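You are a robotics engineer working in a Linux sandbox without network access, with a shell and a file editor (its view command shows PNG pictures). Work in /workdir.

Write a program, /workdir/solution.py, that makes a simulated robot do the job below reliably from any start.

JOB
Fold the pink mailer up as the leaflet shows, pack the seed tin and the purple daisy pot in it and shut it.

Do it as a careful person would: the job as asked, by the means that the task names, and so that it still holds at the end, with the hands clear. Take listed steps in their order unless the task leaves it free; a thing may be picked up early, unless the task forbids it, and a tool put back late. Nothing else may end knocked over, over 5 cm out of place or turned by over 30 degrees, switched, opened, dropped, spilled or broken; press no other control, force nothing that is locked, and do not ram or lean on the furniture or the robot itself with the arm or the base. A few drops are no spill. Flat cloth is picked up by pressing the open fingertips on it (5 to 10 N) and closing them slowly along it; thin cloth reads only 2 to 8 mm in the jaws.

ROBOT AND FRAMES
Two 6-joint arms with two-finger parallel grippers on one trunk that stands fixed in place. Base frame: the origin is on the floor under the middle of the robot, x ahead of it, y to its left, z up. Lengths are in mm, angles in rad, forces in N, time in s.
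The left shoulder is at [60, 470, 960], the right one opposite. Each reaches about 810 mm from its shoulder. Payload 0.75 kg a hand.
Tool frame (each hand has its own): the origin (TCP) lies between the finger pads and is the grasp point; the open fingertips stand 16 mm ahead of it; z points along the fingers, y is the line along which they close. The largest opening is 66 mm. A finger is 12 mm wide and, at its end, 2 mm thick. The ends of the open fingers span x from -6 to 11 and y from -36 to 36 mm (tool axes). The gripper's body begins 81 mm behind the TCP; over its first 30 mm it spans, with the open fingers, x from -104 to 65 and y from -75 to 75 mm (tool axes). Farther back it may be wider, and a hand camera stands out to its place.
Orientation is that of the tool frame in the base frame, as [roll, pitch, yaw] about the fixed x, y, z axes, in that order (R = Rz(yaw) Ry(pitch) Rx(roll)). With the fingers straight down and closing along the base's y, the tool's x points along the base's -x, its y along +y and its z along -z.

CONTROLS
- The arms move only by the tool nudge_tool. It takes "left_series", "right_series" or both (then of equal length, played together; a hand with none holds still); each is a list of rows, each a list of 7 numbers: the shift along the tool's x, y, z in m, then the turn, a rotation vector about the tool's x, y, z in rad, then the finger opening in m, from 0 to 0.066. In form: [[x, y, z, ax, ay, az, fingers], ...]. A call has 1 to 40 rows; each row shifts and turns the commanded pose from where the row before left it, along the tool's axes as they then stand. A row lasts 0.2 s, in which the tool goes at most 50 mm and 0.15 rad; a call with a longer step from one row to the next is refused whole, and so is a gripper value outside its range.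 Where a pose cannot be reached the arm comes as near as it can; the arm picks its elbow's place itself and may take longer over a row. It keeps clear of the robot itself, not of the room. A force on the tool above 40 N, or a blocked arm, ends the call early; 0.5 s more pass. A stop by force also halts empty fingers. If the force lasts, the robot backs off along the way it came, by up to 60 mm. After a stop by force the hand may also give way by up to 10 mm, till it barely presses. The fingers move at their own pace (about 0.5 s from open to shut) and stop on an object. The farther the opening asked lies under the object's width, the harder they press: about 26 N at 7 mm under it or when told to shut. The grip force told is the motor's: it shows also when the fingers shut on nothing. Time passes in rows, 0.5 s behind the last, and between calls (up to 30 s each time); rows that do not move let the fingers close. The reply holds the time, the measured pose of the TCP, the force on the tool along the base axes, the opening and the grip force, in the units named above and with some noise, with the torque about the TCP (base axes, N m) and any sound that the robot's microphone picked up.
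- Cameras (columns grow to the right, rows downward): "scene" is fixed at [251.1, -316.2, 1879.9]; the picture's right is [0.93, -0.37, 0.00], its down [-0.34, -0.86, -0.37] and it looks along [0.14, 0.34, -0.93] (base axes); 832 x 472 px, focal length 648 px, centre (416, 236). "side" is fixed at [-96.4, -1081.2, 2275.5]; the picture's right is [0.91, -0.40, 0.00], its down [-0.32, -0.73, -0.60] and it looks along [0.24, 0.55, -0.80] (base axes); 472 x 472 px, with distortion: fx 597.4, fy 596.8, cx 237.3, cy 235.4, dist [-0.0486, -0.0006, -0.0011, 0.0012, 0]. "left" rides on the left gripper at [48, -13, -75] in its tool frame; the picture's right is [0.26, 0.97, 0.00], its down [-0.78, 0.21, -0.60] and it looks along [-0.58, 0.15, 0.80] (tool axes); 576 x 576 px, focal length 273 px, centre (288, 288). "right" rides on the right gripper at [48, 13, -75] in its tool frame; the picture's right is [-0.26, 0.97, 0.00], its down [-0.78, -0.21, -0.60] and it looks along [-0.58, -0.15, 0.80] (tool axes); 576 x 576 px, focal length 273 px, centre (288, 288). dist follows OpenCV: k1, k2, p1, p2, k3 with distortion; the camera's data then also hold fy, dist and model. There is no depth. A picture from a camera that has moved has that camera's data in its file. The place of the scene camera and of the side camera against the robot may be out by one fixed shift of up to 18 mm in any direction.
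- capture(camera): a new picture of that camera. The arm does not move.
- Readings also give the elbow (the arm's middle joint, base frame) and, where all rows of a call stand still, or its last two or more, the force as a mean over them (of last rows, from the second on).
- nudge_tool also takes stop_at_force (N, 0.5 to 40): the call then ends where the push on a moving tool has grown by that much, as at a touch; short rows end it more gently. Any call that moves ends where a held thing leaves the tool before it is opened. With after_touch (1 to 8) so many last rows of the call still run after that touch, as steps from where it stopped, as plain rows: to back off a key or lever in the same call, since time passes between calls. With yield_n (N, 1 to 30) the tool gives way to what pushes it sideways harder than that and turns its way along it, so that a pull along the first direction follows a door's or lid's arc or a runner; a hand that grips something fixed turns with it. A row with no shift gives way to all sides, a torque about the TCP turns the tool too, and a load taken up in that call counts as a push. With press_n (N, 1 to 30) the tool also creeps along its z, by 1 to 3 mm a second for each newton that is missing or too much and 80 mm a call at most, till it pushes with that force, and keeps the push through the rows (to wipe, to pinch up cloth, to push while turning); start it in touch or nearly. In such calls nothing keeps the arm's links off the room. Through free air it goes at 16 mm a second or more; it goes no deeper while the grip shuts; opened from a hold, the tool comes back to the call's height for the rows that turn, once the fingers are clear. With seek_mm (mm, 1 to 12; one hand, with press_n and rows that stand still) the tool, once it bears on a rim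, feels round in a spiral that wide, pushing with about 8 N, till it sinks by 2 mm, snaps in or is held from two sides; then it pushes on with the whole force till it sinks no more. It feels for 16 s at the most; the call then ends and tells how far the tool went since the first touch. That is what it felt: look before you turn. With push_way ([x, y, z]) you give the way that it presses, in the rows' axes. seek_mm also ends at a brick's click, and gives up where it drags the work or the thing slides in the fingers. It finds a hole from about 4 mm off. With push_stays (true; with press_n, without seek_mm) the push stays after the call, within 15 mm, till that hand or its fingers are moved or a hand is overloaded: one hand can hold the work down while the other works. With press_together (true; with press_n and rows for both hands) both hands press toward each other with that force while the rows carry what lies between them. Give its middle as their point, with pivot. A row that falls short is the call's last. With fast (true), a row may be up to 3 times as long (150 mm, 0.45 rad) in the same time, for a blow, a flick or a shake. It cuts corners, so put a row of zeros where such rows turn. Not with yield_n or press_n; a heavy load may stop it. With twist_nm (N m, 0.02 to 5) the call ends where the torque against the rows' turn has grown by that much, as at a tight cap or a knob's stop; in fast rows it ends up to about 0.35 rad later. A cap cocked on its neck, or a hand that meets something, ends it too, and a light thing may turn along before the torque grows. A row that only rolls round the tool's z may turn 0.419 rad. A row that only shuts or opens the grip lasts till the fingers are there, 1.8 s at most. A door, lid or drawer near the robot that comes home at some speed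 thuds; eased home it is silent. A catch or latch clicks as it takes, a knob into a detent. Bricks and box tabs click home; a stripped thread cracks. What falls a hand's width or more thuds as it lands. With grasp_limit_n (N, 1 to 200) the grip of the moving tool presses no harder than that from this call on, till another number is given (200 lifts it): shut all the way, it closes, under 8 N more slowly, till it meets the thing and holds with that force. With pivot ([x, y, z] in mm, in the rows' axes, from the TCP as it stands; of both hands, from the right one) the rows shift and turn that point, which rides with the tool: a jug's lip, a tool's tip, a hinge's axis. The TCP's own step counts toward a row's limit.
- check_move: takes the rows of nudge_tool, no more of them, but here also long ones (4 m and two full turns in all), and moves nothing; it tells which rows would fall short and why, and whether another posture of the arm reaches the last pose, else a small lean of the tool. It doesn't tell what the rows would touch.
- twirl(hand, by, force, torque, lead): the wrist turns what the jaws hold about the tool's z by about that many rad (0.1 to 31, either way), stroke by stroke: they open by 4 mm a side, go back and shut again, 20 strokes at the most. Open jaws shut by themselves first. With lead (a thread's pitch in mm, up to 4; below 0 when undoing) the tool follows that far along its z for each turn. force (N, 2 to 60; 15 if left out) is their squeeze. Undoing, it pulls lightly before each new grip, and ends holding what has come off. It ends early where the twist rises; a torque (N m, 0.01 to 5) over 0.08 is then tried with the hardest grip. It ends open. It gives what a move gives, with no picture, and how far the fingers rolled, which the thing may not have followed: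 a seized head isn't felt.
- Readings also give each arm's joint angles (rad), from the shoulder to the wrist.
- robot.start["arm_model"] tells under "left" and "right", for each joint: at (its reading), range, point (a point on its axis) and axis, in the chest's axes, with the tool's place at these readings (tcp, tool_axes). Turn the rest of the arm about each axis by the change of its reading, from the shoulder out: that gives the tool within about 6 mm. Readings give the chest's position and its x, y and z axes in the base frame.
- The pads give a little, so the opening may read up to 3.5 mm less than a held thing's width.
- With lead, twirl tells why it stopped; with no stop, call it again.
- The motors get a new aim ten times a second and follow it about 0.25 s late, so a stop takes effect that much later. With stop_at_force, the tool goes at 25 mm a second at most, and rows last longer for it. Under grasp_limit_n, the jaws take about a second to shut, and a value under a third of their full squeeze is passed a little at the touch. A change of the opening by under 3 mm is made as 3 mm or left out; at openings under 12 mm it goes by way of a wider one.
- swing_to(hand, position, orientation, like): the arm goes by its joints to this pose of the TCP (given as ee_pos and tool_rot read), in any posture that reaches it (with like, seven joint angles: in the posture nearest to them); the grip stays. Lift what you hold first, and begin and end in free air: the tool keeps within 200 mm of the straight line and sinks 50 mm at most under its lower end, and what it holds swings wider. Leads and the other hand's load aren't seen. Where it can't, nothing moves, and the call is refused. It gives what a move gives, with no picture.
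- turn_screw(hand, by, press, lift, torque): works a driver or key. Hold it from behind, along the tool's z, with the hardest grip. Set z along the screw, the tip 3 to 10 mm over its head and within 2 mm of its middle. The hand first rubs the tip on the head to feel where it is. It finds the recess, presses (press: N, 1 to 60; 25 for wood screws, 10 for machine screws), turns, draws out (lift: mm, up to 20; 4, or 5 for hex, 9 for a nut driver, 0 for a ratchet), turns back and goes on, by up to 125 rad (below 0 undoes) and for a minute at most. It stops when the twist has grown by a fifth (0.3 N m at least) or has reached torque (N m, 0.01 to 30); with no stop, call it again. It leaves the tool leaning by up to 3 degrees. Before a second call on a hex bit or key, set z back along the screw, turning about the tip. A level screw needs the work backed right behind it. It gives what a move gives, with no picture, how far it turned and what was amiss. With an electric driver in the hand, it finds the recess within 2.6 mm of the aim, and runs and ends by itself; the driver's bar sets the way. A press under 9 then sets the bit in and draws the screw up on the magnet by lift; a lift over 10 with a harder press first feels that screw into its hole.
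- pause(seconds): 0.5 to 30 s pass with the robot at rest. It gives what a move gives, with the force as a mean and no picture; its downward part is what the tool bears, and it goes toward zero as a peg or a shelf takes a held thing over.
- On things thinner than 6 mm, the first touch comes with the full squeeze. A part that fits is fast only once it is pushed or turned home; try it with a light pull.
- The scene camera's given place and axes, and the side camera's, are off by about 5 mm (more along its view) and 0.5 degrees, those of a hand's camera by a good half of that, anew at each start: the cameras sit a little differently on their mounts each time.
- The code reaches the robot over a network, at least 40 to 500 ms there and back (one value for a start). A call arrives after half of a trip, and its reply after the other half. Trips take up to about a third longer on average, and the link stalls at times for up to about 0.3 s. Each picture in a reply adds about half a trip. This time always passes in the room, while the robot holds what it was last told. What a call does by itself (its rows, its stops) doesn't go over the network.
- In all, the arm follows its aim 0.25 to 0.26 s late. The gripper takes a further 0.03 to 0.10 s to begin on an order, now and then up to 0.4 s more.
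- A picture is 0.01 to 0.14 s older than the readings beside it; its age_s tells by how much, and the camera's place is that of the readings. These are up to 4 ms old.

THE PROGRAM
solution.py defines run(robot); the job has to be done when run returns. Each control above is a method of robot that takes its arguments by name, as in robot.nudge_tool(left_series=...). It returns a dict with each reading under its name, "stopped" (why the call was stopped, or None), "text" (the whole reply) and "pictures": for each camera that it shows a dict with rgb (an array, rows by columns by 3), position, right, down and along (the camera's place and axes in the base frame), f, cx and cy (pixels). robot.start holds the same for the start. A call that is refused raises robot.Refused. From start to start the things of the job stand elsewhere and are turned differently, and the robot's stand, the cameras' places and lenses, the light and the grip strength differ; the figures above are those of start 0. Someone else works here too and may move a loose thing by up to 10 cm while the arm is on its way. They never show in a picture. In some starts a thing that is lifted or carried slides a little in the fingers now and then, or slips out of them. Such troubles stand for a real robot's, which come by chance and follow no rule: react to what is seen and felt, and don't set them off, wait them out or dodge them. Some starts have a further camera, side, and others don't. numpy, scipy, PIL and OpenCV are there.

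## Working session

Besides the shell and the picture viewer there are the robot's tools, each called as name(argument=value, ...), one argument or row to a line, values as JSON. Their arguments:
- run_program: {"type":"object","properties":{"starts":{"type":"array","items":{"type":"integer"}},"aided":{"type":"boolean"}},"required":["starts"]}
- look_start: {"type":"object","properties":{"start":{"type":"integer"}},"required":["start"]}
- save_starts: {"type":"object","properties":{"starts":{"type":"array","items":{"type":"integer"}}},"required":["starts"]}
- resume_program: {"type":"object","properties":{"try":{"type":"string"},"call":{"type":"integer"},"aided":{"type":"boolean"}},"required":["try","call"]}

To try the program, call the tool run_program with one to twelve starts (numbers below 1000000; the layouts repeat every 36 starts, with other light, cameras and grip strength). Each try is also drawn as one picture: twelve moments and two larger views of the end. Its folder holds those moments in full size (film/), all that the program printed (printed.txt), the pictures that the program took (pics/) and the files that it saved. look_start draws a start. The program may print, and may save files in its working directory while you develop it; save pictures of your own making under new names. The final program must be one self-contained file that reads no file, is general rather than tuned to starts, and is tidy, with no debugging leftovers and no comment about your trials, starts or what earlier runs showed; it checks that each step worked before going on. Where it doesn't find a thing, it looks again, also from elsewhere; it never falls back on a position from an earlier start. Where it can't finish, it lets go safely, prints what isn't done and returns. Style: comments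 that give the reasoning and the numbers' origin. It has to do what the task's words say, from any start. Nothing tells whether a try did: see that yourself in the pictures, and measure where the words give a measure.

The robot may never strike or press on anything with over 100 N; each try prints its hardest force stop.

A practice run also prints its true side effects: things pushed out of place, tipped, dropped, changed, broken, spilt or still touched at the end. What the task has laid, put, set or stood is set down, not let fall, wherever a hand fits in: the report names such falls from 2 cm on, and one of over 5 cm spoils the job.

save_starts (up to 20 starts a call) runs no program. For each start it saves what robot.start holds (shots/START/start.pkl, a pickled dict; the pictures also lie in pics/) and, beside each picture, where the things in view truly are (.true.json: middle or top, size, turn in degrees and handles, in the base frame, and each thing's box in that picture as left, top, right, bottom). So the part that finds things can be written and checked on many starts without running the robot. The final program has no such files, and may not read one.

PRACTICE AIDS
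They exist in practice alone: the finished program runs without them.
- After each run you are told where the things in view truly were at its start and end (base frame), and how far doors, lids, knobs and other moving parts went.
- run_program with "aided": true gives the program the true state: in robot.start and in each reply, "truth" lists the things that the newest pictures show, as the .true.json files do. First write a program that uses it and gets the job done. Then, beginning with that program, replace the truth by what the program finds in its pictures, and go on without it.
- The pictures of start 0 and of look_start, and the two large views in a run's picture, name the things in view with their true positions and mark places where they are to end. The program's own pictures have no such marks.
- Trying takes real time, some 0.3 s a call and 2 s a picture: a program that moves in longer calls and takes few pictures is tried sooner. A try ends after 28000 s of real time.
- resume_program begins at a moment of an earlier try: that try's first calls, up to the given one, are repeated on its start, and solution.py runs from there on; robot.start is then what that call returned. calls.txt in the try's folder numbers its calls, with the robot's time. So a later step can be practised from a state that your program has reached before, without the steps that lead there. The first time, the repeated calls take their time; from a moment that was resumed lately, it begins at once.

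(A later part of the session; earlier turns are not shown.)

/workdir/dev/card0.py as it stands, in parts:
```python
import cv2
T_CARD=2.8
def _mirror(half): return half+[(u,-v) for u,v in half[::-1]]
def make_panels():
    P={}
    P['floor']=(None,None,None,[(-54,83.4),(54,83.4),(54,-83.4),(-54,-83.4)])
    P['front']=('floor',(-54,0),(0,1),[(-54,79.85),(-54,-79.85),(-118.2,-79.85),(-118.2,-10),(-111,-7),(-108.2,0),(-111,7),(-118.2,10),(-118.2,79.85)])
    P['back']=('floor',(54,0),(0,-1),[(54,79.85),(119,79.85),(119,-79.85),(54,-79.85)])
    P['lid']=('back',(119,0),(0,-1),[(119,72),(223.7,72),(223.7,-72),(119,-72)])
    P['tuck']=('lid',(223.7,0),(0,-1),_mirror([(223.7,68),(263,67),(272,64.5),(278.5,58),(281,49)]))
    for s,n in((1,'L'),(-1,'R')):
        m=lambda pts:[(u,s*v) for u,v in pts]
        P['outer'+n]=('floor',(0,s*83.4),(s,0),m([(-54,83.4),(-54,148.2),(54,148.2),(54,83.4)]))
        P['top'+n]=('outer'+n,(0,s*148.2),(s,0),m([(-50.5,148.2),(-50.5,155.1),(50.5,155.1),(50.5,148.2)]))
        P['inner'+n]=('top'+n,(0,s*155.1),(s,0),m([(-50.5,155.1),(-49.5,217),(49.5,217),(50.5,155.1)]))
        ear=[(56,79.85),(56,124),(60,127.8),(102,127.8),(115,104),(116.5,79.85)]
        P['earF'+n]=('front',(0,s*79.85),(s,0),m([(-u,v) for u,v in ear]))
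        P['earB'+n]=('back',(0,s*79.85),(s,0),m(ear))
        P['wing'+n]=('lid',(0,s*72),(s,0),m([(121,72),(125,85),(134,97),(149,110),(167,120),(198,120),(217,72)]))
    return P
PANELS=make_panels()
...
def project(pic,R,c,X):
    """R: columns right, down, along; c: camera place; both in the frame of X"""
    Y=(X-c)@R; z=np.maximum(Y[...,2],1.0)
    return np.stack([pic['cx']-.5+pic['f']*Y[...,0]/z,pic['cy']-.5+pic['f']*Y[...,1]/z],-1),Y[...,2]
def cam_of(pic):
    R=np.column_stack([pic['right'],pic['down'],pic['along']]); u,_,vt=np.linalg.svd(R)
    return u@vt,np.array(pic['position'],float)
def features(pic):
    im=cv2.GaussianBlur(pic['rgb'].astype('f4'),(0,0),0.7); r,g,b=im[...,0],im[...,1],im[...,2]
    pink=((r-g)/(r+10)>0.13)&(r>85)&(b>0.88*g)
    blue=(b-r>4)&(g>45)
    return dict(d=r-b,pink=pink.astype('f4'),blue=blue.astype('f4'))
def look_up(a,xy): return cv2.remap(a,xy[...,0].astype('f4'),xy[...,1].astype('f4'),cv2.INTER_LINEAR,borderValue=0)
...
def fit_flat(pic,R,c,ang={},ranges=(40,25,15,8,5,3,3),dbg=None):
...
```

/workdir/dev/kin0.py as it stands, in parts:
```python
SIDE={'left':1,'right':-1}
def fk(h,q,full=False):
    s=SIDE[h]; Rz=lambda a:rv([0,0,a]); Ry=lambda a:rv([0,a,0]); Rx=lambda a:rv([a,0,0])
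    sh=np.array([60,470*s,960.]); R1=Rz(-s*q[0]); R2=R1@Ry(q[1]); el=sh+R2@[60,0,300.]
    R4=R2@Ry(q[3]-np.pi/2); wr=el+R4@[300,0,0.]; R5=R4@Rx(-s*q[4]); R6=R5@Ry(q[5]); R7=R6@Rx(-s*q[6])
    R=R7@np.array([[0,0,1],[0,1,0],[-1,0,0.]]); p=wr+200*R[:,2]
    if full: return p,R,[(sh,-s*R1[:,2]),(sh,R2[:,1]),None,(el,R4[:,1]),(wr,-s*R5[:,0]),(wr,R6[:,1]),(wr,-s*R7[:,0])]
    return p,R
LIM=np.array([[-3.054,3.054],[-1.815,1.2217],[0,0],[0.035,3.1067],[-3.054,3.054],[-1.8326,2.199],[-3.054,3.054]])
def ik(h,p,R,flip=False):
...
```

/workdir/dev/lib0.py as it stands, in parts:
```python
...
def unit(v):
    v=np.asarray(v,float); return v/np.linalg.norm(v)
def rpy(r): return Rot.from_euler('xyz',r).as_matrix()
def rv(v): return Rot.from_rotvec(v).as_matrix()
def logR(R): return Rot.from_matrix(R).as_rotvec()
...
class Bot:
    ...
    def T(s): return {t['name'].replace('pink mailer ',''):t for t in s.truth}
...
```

run_program(
  starts=[21],
  aided=true,
)

```text
start 21: the program ran to its end; ended at 112 s after 72 calls; force stops 0; side effects: none; picture: runs/005_start21/film.png
truly, at the start (base frame, mm): pink mailer middle [344.0, 71.0, 741.0], turned -89.0 degrees; seed tin middle [460.0, -129.0, 749.0], turned 55.0 degrees; pink mailer inside top [348.0, 71.0, 743.0], turned -89.0 degrees; purple daisy pot middle [611.0, -109.0, 758.0], turned -142.0 degrees; pink mailer left back ear middle [427.0, 176.0, 741.0], turned to 0.0 degrees (shut 90.0, open 0.0); pink mailer left outer wall middle [342.0, 187.0, 741.0], turned to -0.0 degrees (shut 90.0, open 0.0); pink mailer left wall top middle [341.0, 223.0, 741.0], turned to 0.0 degrees (shut 90.0, open 0.0); pink mailer back wall middle [430.0, 73.0, 741.0], turned to -0.0 degrees (shut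 90.0, open 0.0); pink mailer left inner wall middle [341.0, 258.0, 741.0], turned to 0.0 degrees (shut 90.0, open 0.0); pink mailer left front ear middle [257.0, 174.0, 741.0], turned to -0.0 degrees (shut 90.0, open 0.0); pink mailer left lid wing middle [514.0, 170.0, 741.0], turned to 0.0 degrees (shut 90.0, open 0.0); pink mailer front wall middle [258.0, 70.0, 741.0], turned to -0.0 degrees (shut 90.0, open 0.0); pink mailer lid middle [515.0, 74.0, 741.0], turned to -0.0 degrees (shut 90.0, open 0.0); pink mailer right back ear middle [430.0, -31.0, 741.0], turned to 0.0 degrees (shut 90.0, open 0.0); pink mailer right outer wall middle [345.0, -45.0, 741.0], turned to -0.0 degrees (shut 90.0, open 0.0); pink mailer right lid wing middle [517.0, -22.0, 741.0], turned to 0.0 degrees (shut 90.0, open 0.0)
truly, at the end (base frame, mm): pink mailer middle [344.0, 71.0, 741.0], turned -89.0 degrees; seed tin middle [460.0, -129.0, 749.0], turned 55.0 degrees; pink mailer inside top [348.0, 71.0, 743.0], turned -89.0 degrees; purple daisy pot middle [611.0, -109.0, 758.0], turned -142.0 degrees; pink mailer left inner wall middle [341.0, 258.0, 741.0], turned to 0.0 degrees (shut 90.0, open 0.0); pink mailer left wall top middle [341.0, 223.0, 741.0], turned to 0.0 degrees (shut 90.0, open 0.0); pink mailer left outer wall middle [342.0, 187.0, 741.0], turned to -0.0 degrees (shut 90.0, open 0.0); pink mailer left front ear middle [257.0, 174.0, 741.0], turned to -0.0 degrees (shut 90.0, open 0.0); pink mailer left back ear middle [427.0, 176.0, 741.0], turned to 0.0 degrees (shut 90.0, open 0.0); pink mailer right inner wall middle [347.0, -116.0, 741.0], turned to 0.0 degrees (shut 90.0, open 0.0); pink mailer right wall top middle [346.0, -80.0, 741.0], turned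 to 0.0 degrees (shut 90.0, open 0.0); pink mailer left lid wing middle [514.0, 170.0, 741.0], turned to 0.0 degrees (shut 90.0, open 0.0); pink mailer front wall middle [258.0, 70.0, 741.0], turned to -0.0 degrees (shut 90.0, open 0.0); pink mailer back wall middle [430.0, 73.0, 741.0], turned to -0.0 degrees (shut 90.0, open 0.0); pink mailer right outer wall middle [345.0, -45.0, 741.0], turned to -0.0 degrees (shut 90.0, open 0.0); pink mailer right front ear middle [260.0, -34.0, 741.0], turned to -0.0 degrees (shut 90.0, open 0.0)
truly, parts that move: pink mailer left back ear turns from 90 (shut) to 0 (open) degrees: 0 at the start, 0 to 0 on the way, 0 at the end; pink mailer left outer wall turns from 90 (shut) to 0 (open) degrees: -0 at the start, -0 to -0 on the way, -0 at the end; pink mailer left wall top turns from 90 (shut) to 0 (open) degrees: 0 at the start, 0 to 0 on the way, 0 at the end; pink mailer back wall turns from 90 (shut) to 0 (open) degrees: -0 at the start, -0 to -0 on the way, -0 at the end; pink mailer left inner wall turns from 90 (shut) to 0 (open) degrees: 0 at the start, 0 to 0 on the way, 0 at the end; pink mailer left front ear turns from 90 (shut) to 0 (open) degrees: -0 at the start, -0 to -0 on the way, -0 at the end; pink mailer left lid wing turns from 90 (shut) to 0 (open) degrees: 0 at the start, 0 to 0 on the way, 0 at the end; pink mailer front wall turns from 90 (shut) to 0 (open) degrees: -0 at the start, -0 to -0 on the way, -0 at the end
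2] F[ 1.6  1.4 -1.2] w66.1
right | l p[299.6 348.8 998.8] e[-0.4 -1.2 -1.2] a[-0.5  0.2  0. ] F[ 3.1 -0.4  1. ] w66.1 | r p[383.4 -16.7 861.9] e[-0.6 -7.7 -9.1] a[-1.6 -0.3  0.1] F[-5.  -3.2  0.9] w66.1
right | l p[299.5 348.9 998.8] e[-0.5 -1.1 -1.2] a[-0.5  0.2  0. ] F[ 2.  -1.6 -1.1] w66.1 | r p[382.9 -12.9 863.8] e[-1.1 -3.9 -7.2] a[-1.4 -0.3  0.4] F[-1.7 -0.5  2.1] w66.1
right | l p[299.3 349.  999.1] e[-0.7 -1.  -0.9] a[-0.5  0.2  0. ] F[ 1.9 -1.2 -0.7] w66.1 | r p[405.3 -51.5 836.3] e[ 1.3 -2.5 -4.7] a[-1.  -0.3  0.2] F[0.6 0.9 2.5] w66.1
right | l p[299.2 349.1 999.1] e[-0.8 -0.9 -0.9] a[-0.5  0.2  0. ] F[ 2.  -0.6 -1.1] w66.1 | r p[342.2 -17.3 881.4] e[-1.8 -8.3 -9.6] a[-1.3  0.2 -0. ] F[-2.8 -7.6  0.4] w66.1
right | l p[299.1 349.2 999.2] e[-0.9 -0.8 -0.8] a[-0.5  0.2  0. ] F[ 2.  -0.5  0.4] w66.1 | r p[419.9   4.9 880.7] e[ -4.1  -6.1 -10.3] a[-1.6  0.1  0.3] F[-5.  -7.8 -0.4] w66.1
right | l p[299.  349.3 999.2] e[-1.  -0.7 -0.8] a[-0.5  0.2  0. ] F[ 0.6 -1.7 -0.9] w66.1 | r p[345.  -16.5 880.5] e[  1.   -7.5 -10.5] a[-1.4 -0.1 -0.3] F[-5.4 -9.  -1.3] w66.1
right | l p[299.  349.3 999.3] e[-1.  -0.7 -0.7] a[-0.5  0.2  0. ] F[ 1.5 -0.3  0. ] w66.1 | r p[344.7 -16.  880.9] e[  0.7  -7.  -10.1] a[-1.6  0.1 -0.1] F[-5.4 -8.9 -1. ] w66.1
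right | l p[299.  349.4 999.4] e[-1.  -0.6 -0.6] a[-0.5  0.1  0. ] F[ 1.3 -1.8 -0.7] w66.1 | r p[341.8 -33.4 870.3] e[ -2.2  -4.4 -20.7] a[-2.3  0.6  0.4] F[ 4.7  9.  -2.8] w66.1
right | l p[298.9 349.4 999.4] e[-1.1 -0.6 -0.6] a[-0.5  0.1  0. ] F[ 1.3 -0.5 -0.3] w66.1 | r p[341.  -13.7 871.3] e[ -3.   -4.7 -19.7] a[-2.5  0.8  0.4] F[ 5.5  7.8 -2. ] w66.1
right | l p[298.9 349.4 999.5] e[-1.1 -0.6 -0.5] a[-0.5  0.1  0. ] F[ 1.5 -0.1 -1.1] w66.1 | r p[374.9 -13.  886.2] e[ 0.9 -4.  -4.8] a[-1.2 -0.7  0.1] F[0.6 1.7 2.4] w66.1
right | l p[298.9 349.5 999.5] e[-1.1 -0.5 -0.5] a[-0.5  0.1  0. ] F[ 0.2 -1.1  0.1] w66.1 | r p[373.8 -12.8 883.4] e[-0.2 -3.8 -7.6] a[-1.1 -0.3  0.4] F[ 1.1 -0.4  1.4] w66.1
right | l p[298.9 349.5 999.6] e[-1.1 -0.5 -0.4] a[-0.5  0.1  0. ] F[ 1.  -0.5  0.3] w66.1 | r p[374.  -12.8 883.3] e[ 0.  -3.8 -7.7] a[-1.   0.3 -0.2] F[-0.9 -1.2  1.5] w66.1
right | l p[299.  349.6 999.8] e[-1.  -0.4 -0.2] a[-0.5  0.1  0. ] F[ 0.1 -0.3 -0.2] w66.1 | r p[343.3 -15.7 880.9] e[ -0.7  -6.7 -10.1] a[-1.1  0.3 -0.3] F[-5.6 -8.1 -0.4] w66.1
right | l p[299.  349.7 999.8] e[-1.  -0.3 -0.2] a[-0.5  0.1  0. ] F[0.6 0.3 0.4] w66.1 | r p[344.2 -15.4 879.3] e[  0.2  -6.4 -11.7] a[-1.8  0.2 -0.4] F[1.1 0.9 0.8] w66.1
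```

```bash
cd /workdir; ls runs/005_start21; sed -i 's/m(\[(121,72),(125,85),(134,97),(149,110),(167,120),(198,120),(217,72)\])/m([(121,72),(123,84),(130,97),(146,113),(167,126),(198,126),(217,72)])/' dev/card0.py; cat > tmp/t.py <<'E'
exec(open('dev/lib0.py').read()); exec(open('dev/card0.py').read()); exec(open('dev/kin0.py').read())
import json,os
np.set_printoptions(precision=1)
f='runs/005_start21/cal.pkl'; data=pickle.load(open(f if os.path.exists(f) else 'cal.pkl','rb'))
poses=pickle.load(open('tmp/poses.pkl','rb')); c0,a=poses[21]; Rb=rv([0,0,a]); tb=np.array([*c0,741.4]); out=[]; acc=0;cnt=0; res=[]
sc=3; U,V=np.meshgrid(np.arange(-135,295,1/sc),np.arange(230,0,-1/sc))
for h,r,pic in data:
    R,c=cam_of(pic); R=Rb.T@R; c=Rb.T@(c-tb); dbg={}
    R2,c2,n,e=fit_flat(pic,R,c,dbg=dbg)
    p=Rb.T@(np.array(r[h+'_ee_pos'])-tb); p2=c2+R2@R.T@(p-c)
    print(h,n,round(e,2),'cam',c2-c,'tcp',p2-p,'rot',np.degrees(logR(R2@R.T)),'q',np.round(r[h+'_joint angles'],2))
    res.append((R2,c2,n,e))
    if n>100 and e<.5:
        F=features(pic)
        for s in(1,-1):
            xy,z=project(pic,R2,c2,np.stack([U,s*V,0*U+1.4],-1)); w=look_up(np.maximum(F['pink'],F['blue']),xy)*(z>20)*(200/z)**4
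            acc=acc+w[...,None]*look_up(pic['rgb'].astype('f4'),xy); cnt=cnt+w
pickle.dump(res,open('tmp/res21.pkl','wb'))
o=np.ascontiguousarray((acc/(cnt[...,None]+1e-6))[:,:,::-1].astype('u1'))
for n,(_,_,_,poly) in PANELS.items():
    for u,v in poly: cv2.circle(o,(int((u+135)*sc),int((230-v)*sc)),2,(0,255,0),-1)
cv2.imwrite('tmp/a.png',o); np.save('tmp/avg.npy',acc/(cnt[...,None]+1e-6))
E
python3 tmp/t.py
```

```text
cal.pkl
calls.txt
film
film.png
pics
printed.txt
solution.py
left 169 0.35 cam [ 2.   0.5 -1.3] tcp [-0.  -1.6 -0.9] rot [ 0.4 -1.1 -3.1] q [ 0.8  0.2  0.   1.9  0.1  0.7 -0.3]
left 189 0.34 cam [ 5.3  6.6 -2.1] tcp [ 2.8  4.3 -0.7] rot [ 0.3 -2.  -2.8] q [ 0.8  0.2  0.   2.1  0.7  0.2 -0.9]
left 162 0.4 cam [ 3.4  6.5 -4.4] tcp [ 2.7  3.4 -2.1] rot [ 0.4 -2.1 -2.8] q [ 0.8  0.2  0.   2.1  0.8  0.2 -0.2]
left 183 0.47 cam [-0.3  2.6 -1.9] tcp [0.8 0.1 1. ] rot [-0.5 -2.8 -2.2] q [ 0.5  0.3  0.   2.   1.   0.7 -0.4]
left 173 0.4 cam [-0.8  2.1 -1.6] tcp [1.  0.4 1.5] rot [-0.4 -3.2 -1.5] q [ 0.5  0.3  0.   2.   1.3  0.8 -0.5]
left 170 0.23 cam [ 6.   3.8 -0.6] tcp [3.5 3.  1.6] rot [-1.1 -2.8 -2.2] q [ 0.4  0.4  0.   2.   1.2  0.8 -2.1]
left 157 0.23 cam [ 2.9  2.3 -0.9] tcp [ 1.1  0.1 -1.3] rot [ 1.2 -0.6 -3. ] q [ 0.9  0.2  0.   2.  -0.3  0.6  0.3]
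left 152 0.46 cam [-1.7  1.1 -1.7] tcp [-1.2 -0.6 -0.7] rot [ 1.9 -0.9 -2.4] q [ 0.8  0.3  0.   1.8 -0.3  0.5  1. ]
left 163 0.37 cam [ 2.5  4.6 -0. ] tcp [ 0.9  0.7 -0. ] rot [-0.5  0.2 -3.7] q [0.8 0.3 0.  1.8 0.  1.  0.3]
left 126 0.46 cam [-2.2  1.5 -0. ] tcp [-0.6 -1.2 -0.1] rot [-0.1  0.1 -3.6] q [0.8 0.3 0.  1.8 0.  1.  1.3]
left 91 0.45 cam [-7.6 -7.7 -2.8] tcp [-3.7 -5.6 -1.9] rot [ 1.2 -0.6 -4.1] q [0.8 0.3 0.  1.8 0.  1.  2.4]
left 79 0.48 cam [-3.1 -4.5  1.9] tcp [-0.  -3.1  1.5] rot [ 0.4 -1.9 -3.2] q [0.7 0.2 0.  2.1 0.6 0.6 2. ]
left 169 0.54 cam [-3.   0.3  2.3] tcp [ 0.9 -0.   1.9] rot [-0.5 -3.  -2.4] q [0.5 0.3 0.  2.  1.1 0.8 1.2]
left 136 0.49 cam [ 1.1 -1.3  4.2] tcp [ 2.6 -0.1  2.5] rot [-0.6 -2.6 -2.5] q [0.5 0.3 0.  2.  1.1 0.8 2.1]
left 161 0.53 cam [-2.6  0.4  2.3] tcp [1.2 0.1 1.9] rot [-0.5 -3.  -2.4] q [0.5 0.3 0.  2.  1.1 0.8 1.2]
left 134 0.46 cam [-2.7  1.7 -0.2] tcp [-0.9 -1.  -0.2] rot [-0.1 -0.  -3.6] q [0.8 0.3 0.  1.8 0.  1.  1.4]
left 161 0.38 cam [ 4.1  1.8 -0.7] tcp [ 1.3 -1.1 -0.5] rot [-0.4  0.  -3.7] q [ 0.8  0.3  0.   1.8  0.   1.  -0.2]
right 160 0.24 cam [ 0.2  6.9 -7. ] tcp [ 1.4  4.9 -7.8] rot [-3.4 -2.8  1.7] q [ 1.   0.5  0.   1.4 -0.   0.9 -0. ]
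right 175 0.32 cam [-0.2  3.7 -6.8] tcp [-2.2  4.7 -8. ] rot [-2.7 -2.2  2.7] q [ 1.   0.5  0.   1.6  0.   0.4 -0.1]
right 166 0.38 cam [ -0.2   3.7 -10.9] tcp [ -0.6   5.3 -10.1] rot [-2.6 -2.2  2.8] q [1.  0.5 0.  1.6 0.  0.3 0.6]
right 185 0.33 cam [-5.9  5.  -9. ] tcp [-6.8  4.6 -9.9] rot [-2.9 -1.4  3.2] q [0.8 0.6 0.  1.6 0.8 0.6 0. ]
right 194 0.32 cam [-7.9  6.4 -9.2] tcp [ -9.5   6.7 -10.2] rot [-2.5 -1.4  3.6] q [ 0.8  0.6  0.   1.7  1.2  0.6 -0.2]
right 176 0.27 cam [-5.4  5.9 -4.4] tcp [-10.    5.6  -7.8] rot [-2.4 -1.1  3.3] q [ 0.7  0.6  0.   1.7  1.1  0.6 -1.8]
right 151 0.2 cam [ 3.  6. -6.] tcp [ 3.9  5.5 -5.2] rot [-3.1 -2.7  1.9] q [ 1.1  0.5  0.   1.5 -0.3  0.8  0.4]
right 142 0.39 cam [ 0.1  7.6 -7.3] tcp [ 1.9  6.6 -4.3] rot [-3.7 -2.3  1.4] q [ 1.   0.7  0.   1.3 -0.3  0.8  1.2]
right 166 0.38 cam [ 1.4  3.8 -9.6] tcp [ 4.   1.4 -8.1] rot [-3.2 -2.6  1.8] q [ 1.   0.7  0.   1.2 -0.   1.2  0.5]
right 100 0.46 cam [ -3.    7.4 -12.8] tcp [ 1.6  3.4 -8.4] rot [-4.3 -2.6  2.1] q [ 1.   0.7  0.   1.2 -0.   1.2  1.5]
right 83 0.56 cam [ -4.1   8.8 -11.3] tcp [ 1.1  3.  -8.3] rot [-4.1 -2.4  2.5] q [ 1.   0.6  0.   1.3 -0.   1.2  2.6]
right 71 0.44 cam [ -7.   15.2 -13.3] tcp [ -3.5   7.3 -13.1] rot [-4.5 -1.9  3.3] q [0.9 0.5 0.  1.6 0.3 0.7 2.4]
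right 118 0.61 cam [-10.   10.8  -9.5] tcp [ -8.5   6.  -10.6] rot [-2.7 -1.6  3.6] q [0.8 0.5 0.  1.6 1.  0.6 1.6]
right 100 0.59 cam [-4.7 12.8 -8.7] tcp [ -6.1   6.9 -10.7] rot [-2.4 -0.7  3.7] q [0.8 0.5 0.  1.6 1.  0.6 2.5]
right 120 0.64 cam [-10.2  11.2  -9.6] tcp [ -8.9   6.3 -10.7] rot [-2.7 -1.5  3.6] q [0.8 0.5 0.  1.6 1.  0.6 1.6]
right 98 0.47 cam [ -2.8   6.7 -12.2] tcp [ 1.7  2.9 -8. ] rot [-4.2 -2.6  2.2] q [ 1.   0.7  0.   1.2 -0.   1.2  1.5]
right 166 0.35 cam [ 2.1  4.  -7.5] tcp [ 4.   1.5 -7.7] rot [-3.  -2.6  1.9] q [ 1.   0.7  0.   1.2 -0.   1.2 -0. ]
```

View /workdir/tmp/a.png

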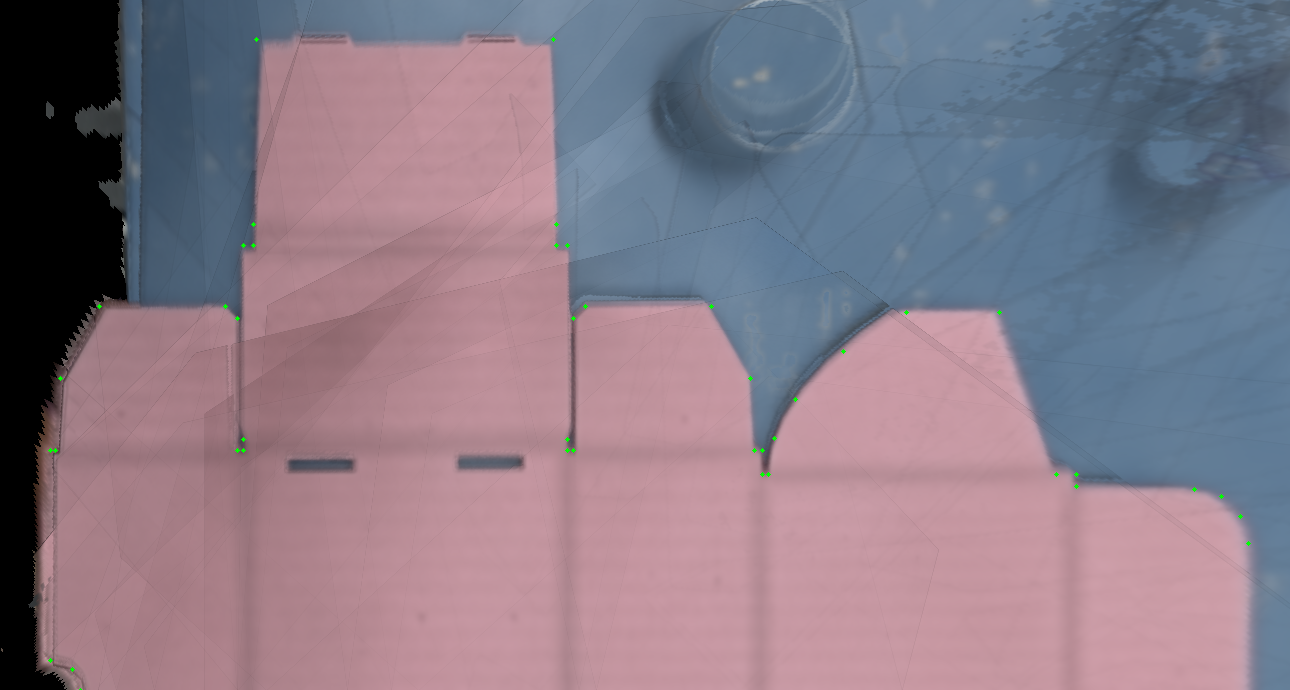

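```bash
cd /workdir; cat > tmp/ba.py <<'E'
exec(open('dev/lib0.py').read()); exec(open('dev/card0.py').read()); exec(open('dev/kin0.py').read())
from scipy.optimize import least_squares
from scipy.sparse import lil_matrix
np.set_printoptions(precision=1)
data=pickle.load(open('runs/005_start21/cal.pkl','rb')); res=pickle.load(open('tmp/res21.pkl','rb'))
# half outline (v>0) as open chains, pink on the right-hand side when walking along
chains=dict(earF=[(-102,128),(-60,128),(-56,124)],outF=[(-54,130),(-54,148)],inF=[(-50.5,152),(-48.5,217),(-42,217)],inM=[(-14,217),(14,217)],inB=[(42,217),(48.5,217),(50.5,152)],outB=[(54,148),(54,131)],
 earB=[(56,124),(60,128),(102,128),(115,104),(116.3,88)],wing=[(122,84),(126,92),(132,100),(146,114),(164,127),(199,127),(217,74)],tuck=[(227,68),(263,67.5),(272,65),(278.5,58.5),(282,49),(282,0)],
 s1=[(-38,75),(-18,75)],s2=[(-18,79),(-38,79)],s3=[(18,75),(38,75)],s4=[(38,79),(18,79)],s5=[(-39,78),(-39,76)],s6=[(-17,76),(-17,78)],s7=[(17,78),(17,76)],s8=[(39,76),(39,78)])
creases=[((-54,5),(-54,70)),((54,5),(54,70)),((119,5),(119,66)),((223.7,5),(223.7,62)),((-48,83.4),(48,83.4)),((-44,151.65),(44,151.65)),((60,79.85),(112,79.85)),((-60,79.85),(-112,79.85)),((128,72),(210,72))]
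V=[];seg=[];idx={}
for k,ch in chains.items():
    idx[k]=(len(V),len(V)+len(ch))
    for i in range(len(ch)-1): seg.append((len(V)+i,len(V)+i+1))
    V+=ch
V=np.array(V,float); V0=V.copy(); cams=[[r[0],r[1]] for r in res]; T=2.8; bias=0; coff=np.zeros(len(creases))
for it in range(3):
    obs=[];cobs=[]
    for k,((h,r,pic),(R,c)) in enumerate(zip(data,cams)):
        F=features(pic); lum=cv2.GaussianBlur(pic['rgb'].astype('f4').sum(2),(0,0),1.0)
        for sg in(1,-1):
            for a,b in seg:
                L=np.linalg.norm(V[b]-V[a]); n=max(1,int(L/4)); t=(np.arange(n)+.5)/n; d=(V[b]-V[a])/L
                X=np.c_[V[a]+t[:,None]*(V[b]-V[a]),0*t]*[1,sg,1]; N=np.array([-d[1],d[0]*sg,0]); Ed=np.array([d[0],d[1]*sg,0])
                xy,z=project(pic,R,c,X); tg=project(pic,R,c,X+Ed)[0]-xy; nn=np.c_[tg[:,1],-tg[:,0]]; nn/=np.linalg.norm(nn,axis=1)[:,None]+1e-9
                nn*=np.sign(((project(pic,R,c,X+N)[0]-xy)*nn).sum(1))[:,None]
                up=np.sign(((project(pic,R,c,X+[0,0,1])[0]-xy)*nn).sum(1)); X[:,2]=1.4-(up<0)*T
                xy,z=project(pic,R,c,X); s=np.arange(-7,7.1,.5); Lp=xy[:,None]+nn[:,None]*s[:,None]
                dd=look_up(F['d'],Lp); pk=look_up(F['pink'],Lp); bl=look_up(F['blue'],Lp); g=(dd[:,5:-7]-dd[:,7:-5])*(pk[:,:-12]>.5)*(bl[:,12:]>.5); ss=s[6:-6]
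                for i in range(n):
                    j=g[i].argmax()
                    if g[i,j]>8 and z[i]>30 and 1<j<len(ss)-2 and 3<xy[i].min() and xy[i].max()<572:
                        w=np.maximum(dd[i,j+2:j+9]-dd[i,j+4:j+11],0)**2; o=(w*s[j+3:j+10]).sum()/w.sum()
                        obs.append((k,a,b,t[i],sg,up[i]<0,*(xy[i]+nn[i]*o),*nn[i]))
            for ci,(a,b) in enumerate(creases):
                a=np.array(a,float);b=np.array(b,float); L=np.linalg.norm(b-a); d=(b-a)/L
                for t in np.arange(.125,1,.25):
                    s=np.arange(-9,9.1,.5); al=np.linspace(-L/8,L/8,9); N=np.array([abs(d[1]),abs(d[0])])
                    G=(a+t*(b-a))+al[:,None,None]*d+s[None,:,None]*N; X=np.concatenate([G*[1,sg],np.full(G.shape[:2]+(1,),1.4)],-1)
                    xy,z=project(pic,R,c,X)
                    if z.min()<30 or z.max()>330 or look_up(F['pink'],xy).min()<.9: continue
                    pr=look_up(lum,xy).mean(0); pr=pr/np.polyval(np.polyfit(s[abs(s)>6.5],pr[abs(s)>6.5],1),s); w=np.maximum(1-pr-.012,0)
                    if w.max()<.015: continue
                    o=(w*s).sum()/w.sum(); X0=np.r_[(a+t*(b-a))*[1,sg],1.4]; X1=X0+np.r_[o*N*[1,sg],0]; p1=project(pic,R,c,X1)[0]; tg=project(pic,R,c,X1+np.r_[d*[1,sg],0])[0]-p1
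                    cobs.append((k,ci,*X0,*(N*[1,sg]),*p1,*unit([tg[1],-tg[0]])))
    O=np.array(obs,float); C=np.array(cobs,float); K=len(cams); oi=O[:,:3].astype(int); ck=C[:,0].astype(int); cc=C[:,1].astype(int)
    Rs=np.array([c[0] for c in cams]); cs=np.array([c[1] for c in cams]); f=272.7; free=np.array([0,0,0,0,0,0,1,1,1.])
    def fun(x):
        e=x[:6*K].reshape(K,6); R=Rot.from_rotvec(e[:,:3]*.01).as_matrix()@Rs; c=cs+e[:,3:]; W=x[6*K:-11].reshape(-1,2); T,bias=x[-2:]; co=x[-11:-2]*free
        X=np.c_[W[oi[:,1]]+O[:,3:4]*(W[oi[:,2]]-W[oi[:,1]]),1.4-O[:,5]*T]; X[:,1]*=O[:,4]
        Y=np.einsum('ni,nij->nj',X-c[oi[:,0]],R[oi[:,0]]); r=((287.5+f*Y[:,:2]/Y[:,2:]-O[:,6:8])*O[:,8:10]).sum(1)+bias
        X=C[:,2:5].copy(); X[:,:2]+=C[:,5:7]*co[cc][:,None]
        Y=np.einsum('ni,nij->nj',X-c[ck],R[ck]); r2=((287.5+f*Y[:,:2]/Y[:,2:]-C[:,7:9])*C[:,9:11]).sum(1)
        return np.r_[r,r2,(W-V0).ravel()*.05,x[-11:-2]*.01]
    x=np.r_[np.zeros(6*K),V.ravel(),coff,T,bias]
    for _ in range(6):
        r=fun(x); J=np.array([(fun(x+1e-3*e)-r)/1e-3 for e in np.eye(len(x))]).T; w=1/(1+(r/.5)**2); x=x-np.linalg.solve(J.T@(J*w[:,None])+1e-4*np.eye(len(x)),J.T@(w*r))
    e=x[:6*K].reshape(K,6); cams=[[rv(e[k,:3]*.01)@Rs[k],cs[k]+e[k,3:]] for k in range(K)]; V=x[6*K:-11].reshape(-1,2); T,bias=x[-2:]; coff=x[-11:-2]
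    r=fun(x); print(len(O),len(C),np.median(abs(r[:len(O)])),np.median(abs(r[len(O):len(O)+len(C)])),T,bias,coff)
for k,(a,b) in idx.items(): print(k,np.round(V[a:b],1).tolist())
pickle.dump(cams,open('tmp/cams21.pkl','wb'))
E
time python3 tmp/ba.py
```

```text
5733 1224 0.09553630392013868 0.19116562167120327 0.7769727629001152 0.17976567650395125 [0.  0.  0.  0.  0.  0.  0.1 0.1 0.2]
5912 1239 0.10658974187933351 0.1777589986332915 0.7801075955581646 0.27302702143653096 [0.  0.  0.  0.  0.  0.  0.2 0.3 0.2]
5906 1238 0.11855137892538091 0.18245738647448972 0.7480698130440604 0.29742217021863254 [0.  0.  0.  0.  0.  0.  0.2 0.3 0.2]
earF [[-101.7, 130.5], [-61.4, 130.3], [-56.9, 123.3]]
outF [[-56.2, 130.5], [-56.2, 148.6]]
inF [[-52.1, 152.0], [-48.9, 219.4], [-42.0, 218.5]]
inM [[-12.3, 218.9], [16.2, 218.9]]
inB [[42.3, 217.1], [47.9, 220.7], [51.0, 155.0]]
outB [[55.2, 150.3], [55.2, 132.9]]
earB [[56.1, 124.7], [60.5, 130.2], [101.0, 130.2], [115.3, 105.0], [116.3, 88.3]]
wing [[123.4, 82.6], [126.8, 91.2], [134.7, 102.7], [146.8, 114.6], [165.9, 128.5], [197.8, 128.4], [220.0, 65.8]]
tuck [[228.3, 67.8], [261.4, 67.8], [271.4, 65.1], [279.2, 58.5], [283.1, 48.5], [283.1, 0.2]]
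s1 [[-37.4, 74.7], [-17.6, 74.7]]
s2 [[-18.9, 79.3], [-38.9, 79.3]]
s3 [[18.8, 74.6], [38.6, 74.6]]
s4 [[37.6, 79.3], [17.3, 79.3]]
s5 [[-40.2, 78.2], [-40.2, 76.2]]
s6 [[-17.6, 76.1], [-17.6, 78.1]]
s7 [[16.6, 78.3], [16.6, 76.3]]
s8 [[39.3, 76.0], [39.3, 78.0]]
real	0m8.112s
user	0m10.044s
sys	0m0.249s
```

```bash
cd /workdir; python3 - <<'E'
s=open('dev/card0.py').read()
s=s.replace("T_CARD=2.8","T_CARD=1.5")
s=s.replace("[(223.7,68),(263,67),(272,64.5),(278.5,58),(281,49)]","[(223.7,67.8),(261.4,67.8),(271.4,65.1),(279.2,58.5),(283.1,48.5)]")
s=s.replace("[(-54,83.4),(-54,148.2),(54,148.2),(54,83.4)]","[(-55.6,83.4),(-55.6,148.2),(55.6,148.2),(55.6,83.4)]")
s=s.replace("[(-50.5,148.2),(-50.5,155.1),(50.5,155.1),(50.5,148.2)]","[(-51.6,148.2),(-51.5,155.1),(51.5,155.1),(51.6,148.2)]")
s=s.replace("[(-50.5,155.1),(-49.5,217),(49.5,217),(50.5,155.1)]","[(-51.5,155.1),(-48.5,218.9),(48.5,218.9),(51.5,155.1)]")
s=s.replace("[(56,79.85),(56,124),(60,127.8),(102,127.8),(115,104),(116.5,79.85)]","[(56.5,79.85),(56.5,124.5),(61,130.2),(101.3,130.2),(115.3,105),(116.7,79.85)]")
s=s.replace("[(121,72),(123,84),(130,97),(146,113),(167,126),(198,126),(217,72)]","[(121.5,72),(123.4,82.6),(126.8,91.2),(134.7,102.7),(146.8,114.6),(165.9,128.5),(197.8,128.4),(217.8,72)]")
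open('dev/card0.py','w').write(s)
E
cat > tmp/kc.py <<'E'
exec(open('dev/lib0.py').read()); exec(open('dev/card0.py').read()); exec(open('dev/kin0.py').read())
from scipy.optimize import least_squares
np.set_printoptions(precision=2)
data=pickle.load(open('runs/005_start21/cal.pkl','rb')); cams=pickle.load(open('tmp/cams21.pkl','rb'))
poses=pickle.load(open('tmp/poses.pkl','rb')); c0,a=poses[21]; Rb=rv([0,0,a]); tb=np.array([*c0,740.1])
JJ=[0,1,3,4,5,6]
for h in SIDE:
    D=[]
    for (hh,r,pic),(R2,c2) in zip(data,cams):
        if hh!=h: continue
        R,c=cam_of(pic); p=np.array(r[h+'_ee_pos']); Q=rpy(r[h+'_tool_rot']); q=np.array(r[h+'_joint angles'])
        _,_,J=fk(h,q,True); el=J[3][0]; wr=J[4][0]; sh=J[0][0]
        ms=[((sh+el)/2,.8,1),((el+wr)/2,.7,3),(wr+90*Q[:,2],1.0,6)]
        tau=np.array([sum(m*9.81*np.cross((x-J[j][0])/1000,[0,0,-1])@J[j][1] for x,m,last in ms if last>=j) for j in JJ])
        D.append((p,Q,Q.T@R,Q.T@(c-p),Rb@R2,Rb@c2+tb,[J[j] for j in JJ],tau,q[JJ]))
    print(h,'mount',np.mean([d[3] for d in D],0),np.std([d[3] for d in D],0))
    for mode in range(4):
        def fun(x):
            o=[]
            for p,Q,Rm,cm,Rt,ct,J,tau,q in D:
                dq=x[:6]*.01+(x[12:18]*.01*tau if mode in(1,3) else 0)+(x[18:24]*.01*(q-D[0][-1]) if mode>=2 else 0)
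                p2,Q2=p,Q
                for (pt,ax),d in list(zip(J,dq))[::-1]: A=rv(ax*d); p2=pt+A@(p2-pt); Q2=A@Q2
                R=Q2@rv(x[6:9]*.01)@Rm; c=p2+Q2@(cm+x[9:12]); dR=logR(Rt@R.T)
                tip=p2; tip_t=ct+Rt@R.T@(p2-c)
                o.append(np.r_[tip_t-tip,np.degrees(dR)*3])
            return np.r_[np.ravel(o),x[:6]*.1,x[6:9]*1,x[9:12]*.2,x[12:]*.3]
        x=least_squares(fun,np.zeros(24)).x; r=fun(x)[:-24].reshape(-1,6)
        print(mode,'rms',np.sqrt((r**2).mean(0))/[1,1,1,3,3,3],'dq deg',np.degrees(x[:6]*.01),'mount',np.degrees(x[6:9]*.01),x[9:12],'flex',np.degrees(x[12:18]*.01),'scale%',x[18:])
        if mode==0: print(r[:,:3].T)
E
python3 tmp/kc.py
```

```text
left mount [ 48.49 -12.71 -75.88] [0.56 0.75 0.31]
0 rms [0.29 0.22 0.23 0.21 0.13 0.12] dq deg [-0.46  0.14 -0.09  1.04  0.22 -4.7 ] mount [ 0.06 -0.23 -0.  ] [ 1.49  0.97 -1.98] flex [0. 0. 0. 0. 0. 0.] scale% [0. 0. 0. 0. 0. 0.]
[[ 0.24 -0.04 -0.4  -0.14 -0.54 -0.16  0.14  0.18  0.25  0.52  0.45  0.14 -0.18 -0.09  0.09  0.36  0.31]
 [ 0.23  0.34 -0.07  0.21  0.07  0.18  0.3  -0.5   0.1   0.17  0.06  0.19 -0.11  0.18  0.06  0.17  0.3 ]
 [ 0.14  0.03  0.09 -0.24 -0.28 -0.61 -0.18  0.33 -0.09  0.17  0.1   0.02 -0.2  -0.26 -0.23  0.12 -0.  ]]
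1 rms [0.36 0.22 0.12 0.17 0.11 0.09] dq deg [-0.51  0.33  0.68  1.17  0.29 -4.83] mount [ 0.04 -0.25  0.01] [ 1.61  0.93 -1.79] flex [-0.   -0.03 -0.23  0.16 -0.16  0.  ] scale% [0. 0. 0. 0. 0. 0.]
2 rms [0.23 0.27 0.17 0.16 0.12 0.09] dq deg [-0.52 -0.05 -0.08  1.16  0.34 -4.79] mount [ 0.03 -0.25  0.01] [ 1.52  0.86 -1.1 ] flex [-0.  0. -0. -0. -0.  0.] scale% [ 0.15  1.41  1.07 -0.16  0.07 -0.03]
3 rms [0.21 0.25 0.13 0.14 0.08 0.07] dq deg [-0.54  1.03  0.06  1.23  0.35 -4.87] mount [ 0.   -0.24  0.01] [ 1.58  0.86 -1.29] flex [ 0.   -0.17 -0.03  0.65 -0.62 -0.  ] scale% [ 0.31  1.99  0.15  0.21 -0.86 -0.01]
right mount [ 47.79  12.49 -74.76] [0.69 1.03 0.37]
0 rms [0.32 0.36 0.33 0.19 0.11 0.17] dq deg [ 0.93  1.04 -1.06 -3.42  1.11 -0.15] mount [ 0.33 -0.    0.  ] [0.17 0.44 1.86] flex [0. 0. 0. 0. 0. 0.] scale% [0. 0. 0. 0. 0. 0.]
[[ 0.23  0.27  0.55 -0.27  0.04 -0.4   0.25  0.48  0.24  0.21  0.04 -0.07 -0.3  -0.15 -0.54  0.22  0.44]
 [-0.12  0.06 -0.11  0.49  0.31  0.15 -0.81  0.64  0.23  0.46  0.2  -0.01  0.25  0.27  0.37  0.39  0.17]
 [-0.27 -0.12 -0.31  0.43 -0.03  0.15 -0.54  0.34  0.26  0.33  0.39 -0.3   0.47  0.19  0.15  0.43  0.42]]
1 rms [0.3  0.31 0.29 0.2  0.12 0.15] dq deg [ 0.93  1.29 -0.59 -3.4   1.09 -0.19] mount [ 0.33 -0.01  0.  ] [0.17 0.47 2.09] flex [ 0.   -0.03 -0.12 -0.11  0.26  0.  ] scale% [0. 0. 0. 0. 0. 0.]
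2 rms [0.23 0.28 0.3  0.21 0.1  0.13] dq deg [ 0.89  1.17 -1.13 -3.37  1.05 -0.22] mount [ 0.34 -0.    0.  ] [0.25 0.47 0.99] flex [ 0. -0. -0. -0. -0.  0.] scale% [-0.77 -0.45  0.23  0.2   0.44 -0.03]
3 rms [0.22 0.22 0.31 0.19 0.08 0.11] dq deg [ 0.9  -0.72 -0.26 -3.38  1.02 -0.21] mount [ 0.31 -0.02  0.01] [0.19 0.46 1.15] flex [-0.    0.23 -0.24  0.03  0.69  0.  ] scale% [-0.96 -1.62  0.67  0.2   1.11 -0.03]
```

```bash
cd /workdir; cat > dev/lib1.py <<'E'
import time, numpy as np, pickle, os
from scipy.spatial.transform import Rotation as Rot
np.set_printoptions(precision=1, suppress=True, linewidth=200)
A=lambda *v:np.array(v,float)
def unit(v):
    v=np.asarray(v,float); return v/np.linalg.norm(v)
def rpy(r): return Rot.from_euler('xyz',r).as_matrix()
def rv(v): return Rot.from_rotvec(v).as_matrix()
def logR(R): return Rot.from_matrix(R).as_rotvec()
def frame(z,y=None,x=None):
    z=unit(z)
    if y is not None:
        y=np.asarray(y,float); y=unit(y-z*(y@z)); x=np.cross(y,z)
    else:
        x=np.asarray(x,float); x=unit(x-z*(x@z)); y=np.cross(z,x)
    return np.column_stack([x,y,z])
def tool(az,el,roll=0):
    """fingers point toward azimuth az, el degrees below level; roll 0: camera underneath"""
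    az,el=np.radians([az,el]); z=np.array([np.cos(az)*np.cos(el),np.sin(az)*np.cos(el),-np.sin(el)])
    x=-np.array([np.cos(az)*np.sin(el),np.sin(az)*np.sin(el),np.cos(el)])
    return frame(z,x=x)@rv([0,0,np.radians(roll)])
E
cat > dev/bot1.py <<'E'
JJ=[0,1,3,4,5,6]
def ik_near(h,p,R,q0):
    best=None
    for fl in(False,True):
        q=ik(h,p,R,fl)
        if q is None: return None
        for j in(4,6): q[j]=q0[j]+(q[j]-q0[j]+np.pi)%(2*np.pi)-np.pi
        if best is None or abs(q-q0).sum()<abs(best-q0).sum(): best=q
    return best
class Bot:
    def __init__(s,robot,dq=None):
        s.robot=robot; s.r=robot.start; s.truth=robot.start.get('truth'); s.log=[]
        s.dq=dq or {h:np.zeros(7) for h in SIDE}
        s.qc={h:s.q(h) for h in SIDE}; s.bias={h:np.zeros(7) for h in SIDE}; s.qd={h:s.q(h)+s.dq[h] for h in SIDE}
        s.w={h:min(66,max(0,s.r[h+'_width'])) for h in SIDE}; s.Rb=np.eye(3); s.tb=np.zeros(3)
    def q(s,h):
        q=np.array(s.r[h+'_joint angles']); return ik_near(h,np.array(s.r[h+'_ee_pos']),rpy(s.r[h+'_tool_rot']),q) if abs(q[5])>.15 and q[3]>.5 else q
    def tobox(s,p,R): return s.Rb.T@(p-s.tb),s.Rb.T@R
    def pose(s,h): return s.tobox(*fk(h,s.q(h)+s.dq[h]))
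    def aim(s,h): return s.tobox(*fk(h,s.qd[h]))
    def go(s,step=30,turn=0.12,hold=0,**kw):
        W={h:kw.pop(h) for h in SIDE if h in kw}
        for h in W:
            if isinstance(W[h],tuple): W[h]=[W[h]]
            W[h]=[tuple(x)+(None,)*(3-len(x)) for x in W[h]]
        m=max(len(v) for v in W.values()); ns=[1]*m
        for h,wps in W.items():
            wps+=[(None,None,None)]*(m-len(wps)); p,R=s.aim(h); w=s.w[h]
            for i,(q,Q,w2) in enumerate(wps):
                q=p if q is None else np.asarray(q,float); Q=R if Q is None else Q; w=w if w2 is None else w2; wps[i]=(q,Q,w)
                ns[i]=max(ns[i],int(np.ceil(np.linalg.norm(q-p)/step)),int(np.ceil(np.linalg.norm(logR(R.T@Q))/turn))); p,R=q,Q
        rows={}; prev={}
        for h,wps in W.items():
            rows[h]=[]; p0,R0=s.aim(h); pc,Rc=fk(h,s.qc[h])
            for (p1,R1,w),n in zip(wps,ns):
                d=logR(R0.T@R1)
                for k in range(1,n+1):
                    q=ik_near(h,s.tb+s.Rb@(p0+(p1-p0)*k/n),s.Rb@R0@rv(d*k/n),s.qd[h])
                    if q is None or (q-s.dq[h]<LIM[:,0]-1e-6).any() or (q-s.dq[h]>LIM[:,1]+1e-6).any(): raise RuntimeError(f'unreachable {h} {p1} {q}')
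                    prev[h]=s.qd[h]; s.qd[h]=q; s.qc[h]=q-s.dq[h]+s.bias[h]; p2,R2=fk(h,s.qc[h])
                    rows[h].append([float(x) for x in(*(Rc.T@(p2-pc)/1000),*logR(Rc.T@R2),w/1000)]); pc,Rc=p2,R2
                p0,R0=p1,R1; s.w[h]=w
            rows[h]+=[[0,0,0,0,0,0,w/1000]]*hold
        for i in range(0,sum(ns)+hold,40):
            s.r=s.robot.nudge_tool(**{h+'_series':rows[h][i:i+40] for h in W},**kw); s.truth=s.r.get('truth')
            if s.r['stopped']: print('STOPPED',s.r['stopped']); break
        if 'short' in s.r['text']: print([l for l in s.r['text'].split('\n') if 'short' in l])
        for h in W: s.log.append((h,s.qc[h].copy(),s.q(h),s.qd[h]-prev[h],s.r[h+'_contact_force'],s.r[h+'_torque']))
        return s.r
    def settle(s,*hs,tol=0.8,n=4):
        for i in range(n):
            mv={}
            for h in hs:
                if np.linalg.norm(s.pose(h)[0]-s.aim(h)[0])>tol: s.bias[h]+=s.qd[h]-s.dq[h]-s.q(h); mv[h]=(None,)
            if not mv: break
            s.go(**mv)
    def show(s,tag='',hs=SIDE):
        o=tag
        for h in hs:
            p,R=s.pose(h); c,C=s.aim(h)
            o+=f" | {h[0]} p{p} e{p-c} F{s.Rb.T@s.r[h+'_contact_force']} w{s.r[h+'_width']}"
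        print(o,s.angles())
    def cap(s,c):
        r=s.robot.capture(camera=c); s.truth=r.get('truth'); return r['pictures'][c]
    def T(s): return {t['name'].replace('pink mailer ',''):t for t in s.truth}
    def angles(s):
        T=s.T(); m=T.get('pink mailer')
        return (m and (s.tobox(A(*m['centre']),s.Rb)[0],m['yaw'],m['tilt'])),{''.join(w[0] for w in k.split()):t['now'] for k,t in T.items() if 'now' in t and abs(t['now'])>0.5}
def bot21(robot):
    d=lambda *v:np.radians(np.insert(A(*v),2,0))
    B=Bot(robot,{'left':d(-.46,.14,-.09,1.04,.22,-4.7),'right':d(.93,1.04,-1.06,-3.42,1.11,-.15)})
    c0,a=pickle.load(open('/workdir/tmp/poses.pkl','rb'))[21]; B.Rb=rv([0,0,a]); B.tb=A(*c0,740.0); return B
E
cat > dev/e3.py <<'E'
def run(robot):
    B=bot21(robot); data=[]
    try:
        B.go(left=([40,130,290],tool(-70,70,0)))
        B.go(right=([0,-400,200],tool(60,70,0)))
        B.go(right=([80,40,110],tool(100,28,-80)))
        for w in(0,66):
          for k in (range(-80,230,30) if w==0 else range(220,-90,-60)):
            try: B.go(right=([80,40,110],tool(100,28,k),w),hold=2)
            except RuntimeError as e: print(k,e); break
            B.show(str(k),['right']); data.append((B.pose('left'),B.pose('right'),B.r['right_width'],B.cap('left')))
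        B.go(left=([40,130,380],tool(-80,70,0)))
        for k in range(-80,230,50):
            B.go(right=([80,160,130],tool(100,28,k),66),hold=2); data.append((B.pose('left'),B.pose('right'),B.r['right_width'],B.cap('left')))
    finally: pickle.dump((data,B.log),open('hand.pkl','wb'))
E
cat > dev/mk.sh <<'E'
cd /workdir; cat dev/lib1.py dev/kin0.py dev/card0.py dev/bot1.py "$@" > solution.py; python3 -m py_compile solution.py
E
sh dev/mk.sh dev/e3.py; cat > tmp/t.py <<'E'
exec(open('solution.py').read())
for k in range(-140,260,30): print(k,ik('right',A(424,111,850),tool(100,28,k)),ik('right',A(424,231,870),tool(100,28,k)))
E
python3 tmp/t.py
```

```text
-140 [0.8 1.  0.  0.9 1.3 0.9 2.2] None
-110 [0.8 1.  0.  0.9 1.3 0.9 2.7] None
-80 [ 0.8  1.   0.   0.9  1.3  0.9 -3.1] None
-50 [ 0.8  1.   0.   0.9  1.3  0.9 -2.6] None
-20 [ 0.8  1.   0.   0.9  1.3  0.9 -2. ] None
10 [ 0.8  1.   0.   0.9  1.3  0.9 -1.5] None
40 [ 0.8  1.   0.   0.9  1.3  0.9 -1. ] None
70 [ 0.8  1.   0.   0.9  1.3  0.9 -0.5] None
100 [0.8 1.  0.  0.9 1.3 0.9 0.1] None
130 [0.8 1.  0.  0.9 1.3 0.9 0.6] None
160 [0.8 1.  0.  0.9 1.3 0.9 1.1] None
190 [0.8 1.  0.  0.9 1.3 0.9 1.6] None
220 [0.8 1.  0.  0.9 1.3 0.9 2.2] None
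250 [0.8 1.  0.  0.9 1.3 0.9 2.7] None
```

```bash
cd /workdir; cat > dev/e3.py <<'E'
def run(robot):
    B=bot21(robot); data=[]
    try:
        B.go(left=([20,20,290],tool(-70,70,0)))
        B.go(right=([0,-400,200],tool(60,70,0)))
        B.go(right=([40,-50,115],tool(100,28,-50)))
        for w in(0,66):
          for k in (range(-50,260,30) if w==0 else range(250,-60,-60)):
            B.go(right=([40,-50,115],tool(100,28,k),w),hold=2)
            data.append((B.pose('left'),B.pose('right'),B.r['right_width'],B.cap('left')))
        B.go(left=([20,40,390],tool(-80,70,0)))
        for k in range(-50,260,50):
            B.go(right=([40,20,140],tool(85,35,k),66),hold=2); data.append((B.pose('left'),B.pose('right'),B.r['right_width'],B.cap('left')))
    finally: pickle.dump((data,B.log),open('hand.pkl','wb'))
E
cat > dev/fake.py <<'E'
"""dry run: checks reach only"""
import pickle,sys
src=open('/workdir/solution.py').read(); exec(src)
class Fake:
    class Refused(Exception): pass
    def __init__(s,n):
        s.start=pickle.load(open(f'/workdir/shots/{n}/start.pkl','rb')); s.start['truth']=[]; s.r=dict(s.start); s.n=0
    def nudge_tool(s,**k):
        s.n+=1
        for h in SIDE:
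            for r in k.get(h+'_series',[]):
                assert np.linalg.norm(r[:3])<=.05 and np.linalg.norm(r[3:6])<=.15,r
                p=np.array(s.r[h+'_ee_pos']); R=rpy(s.r[h+'_tool_rot']); p=p+R@r[:3]*1000; R=R@rv(r[3:6]); q0=np.array(s.r[h+'_joint angles']); q=ik_near(h,p,R,q0)
                if abs(q-q0).max()>.4: print('JUMP',h,s.n,q0,q)
                s.r.update({h+'_ee_pos':p,h+'_tool_rot':Rot.from_matrix(R).as_euler('xyz'),h+'_joint angles':q,h+'_width':r[6]*1000})
        return dict(s.r)
    def capture(s,camera): return s.start
    def pause(s,**k): return dict(s.r)
import os; os.chdir('/workdir/tmp'); f=Fake(int(sys.argv[1])); run(f); print('dry ok',f.n)
E
sh dev/mk.sh dev/e3.py; python3 dev/fake.py 21
```

```text
dry ok 28
```

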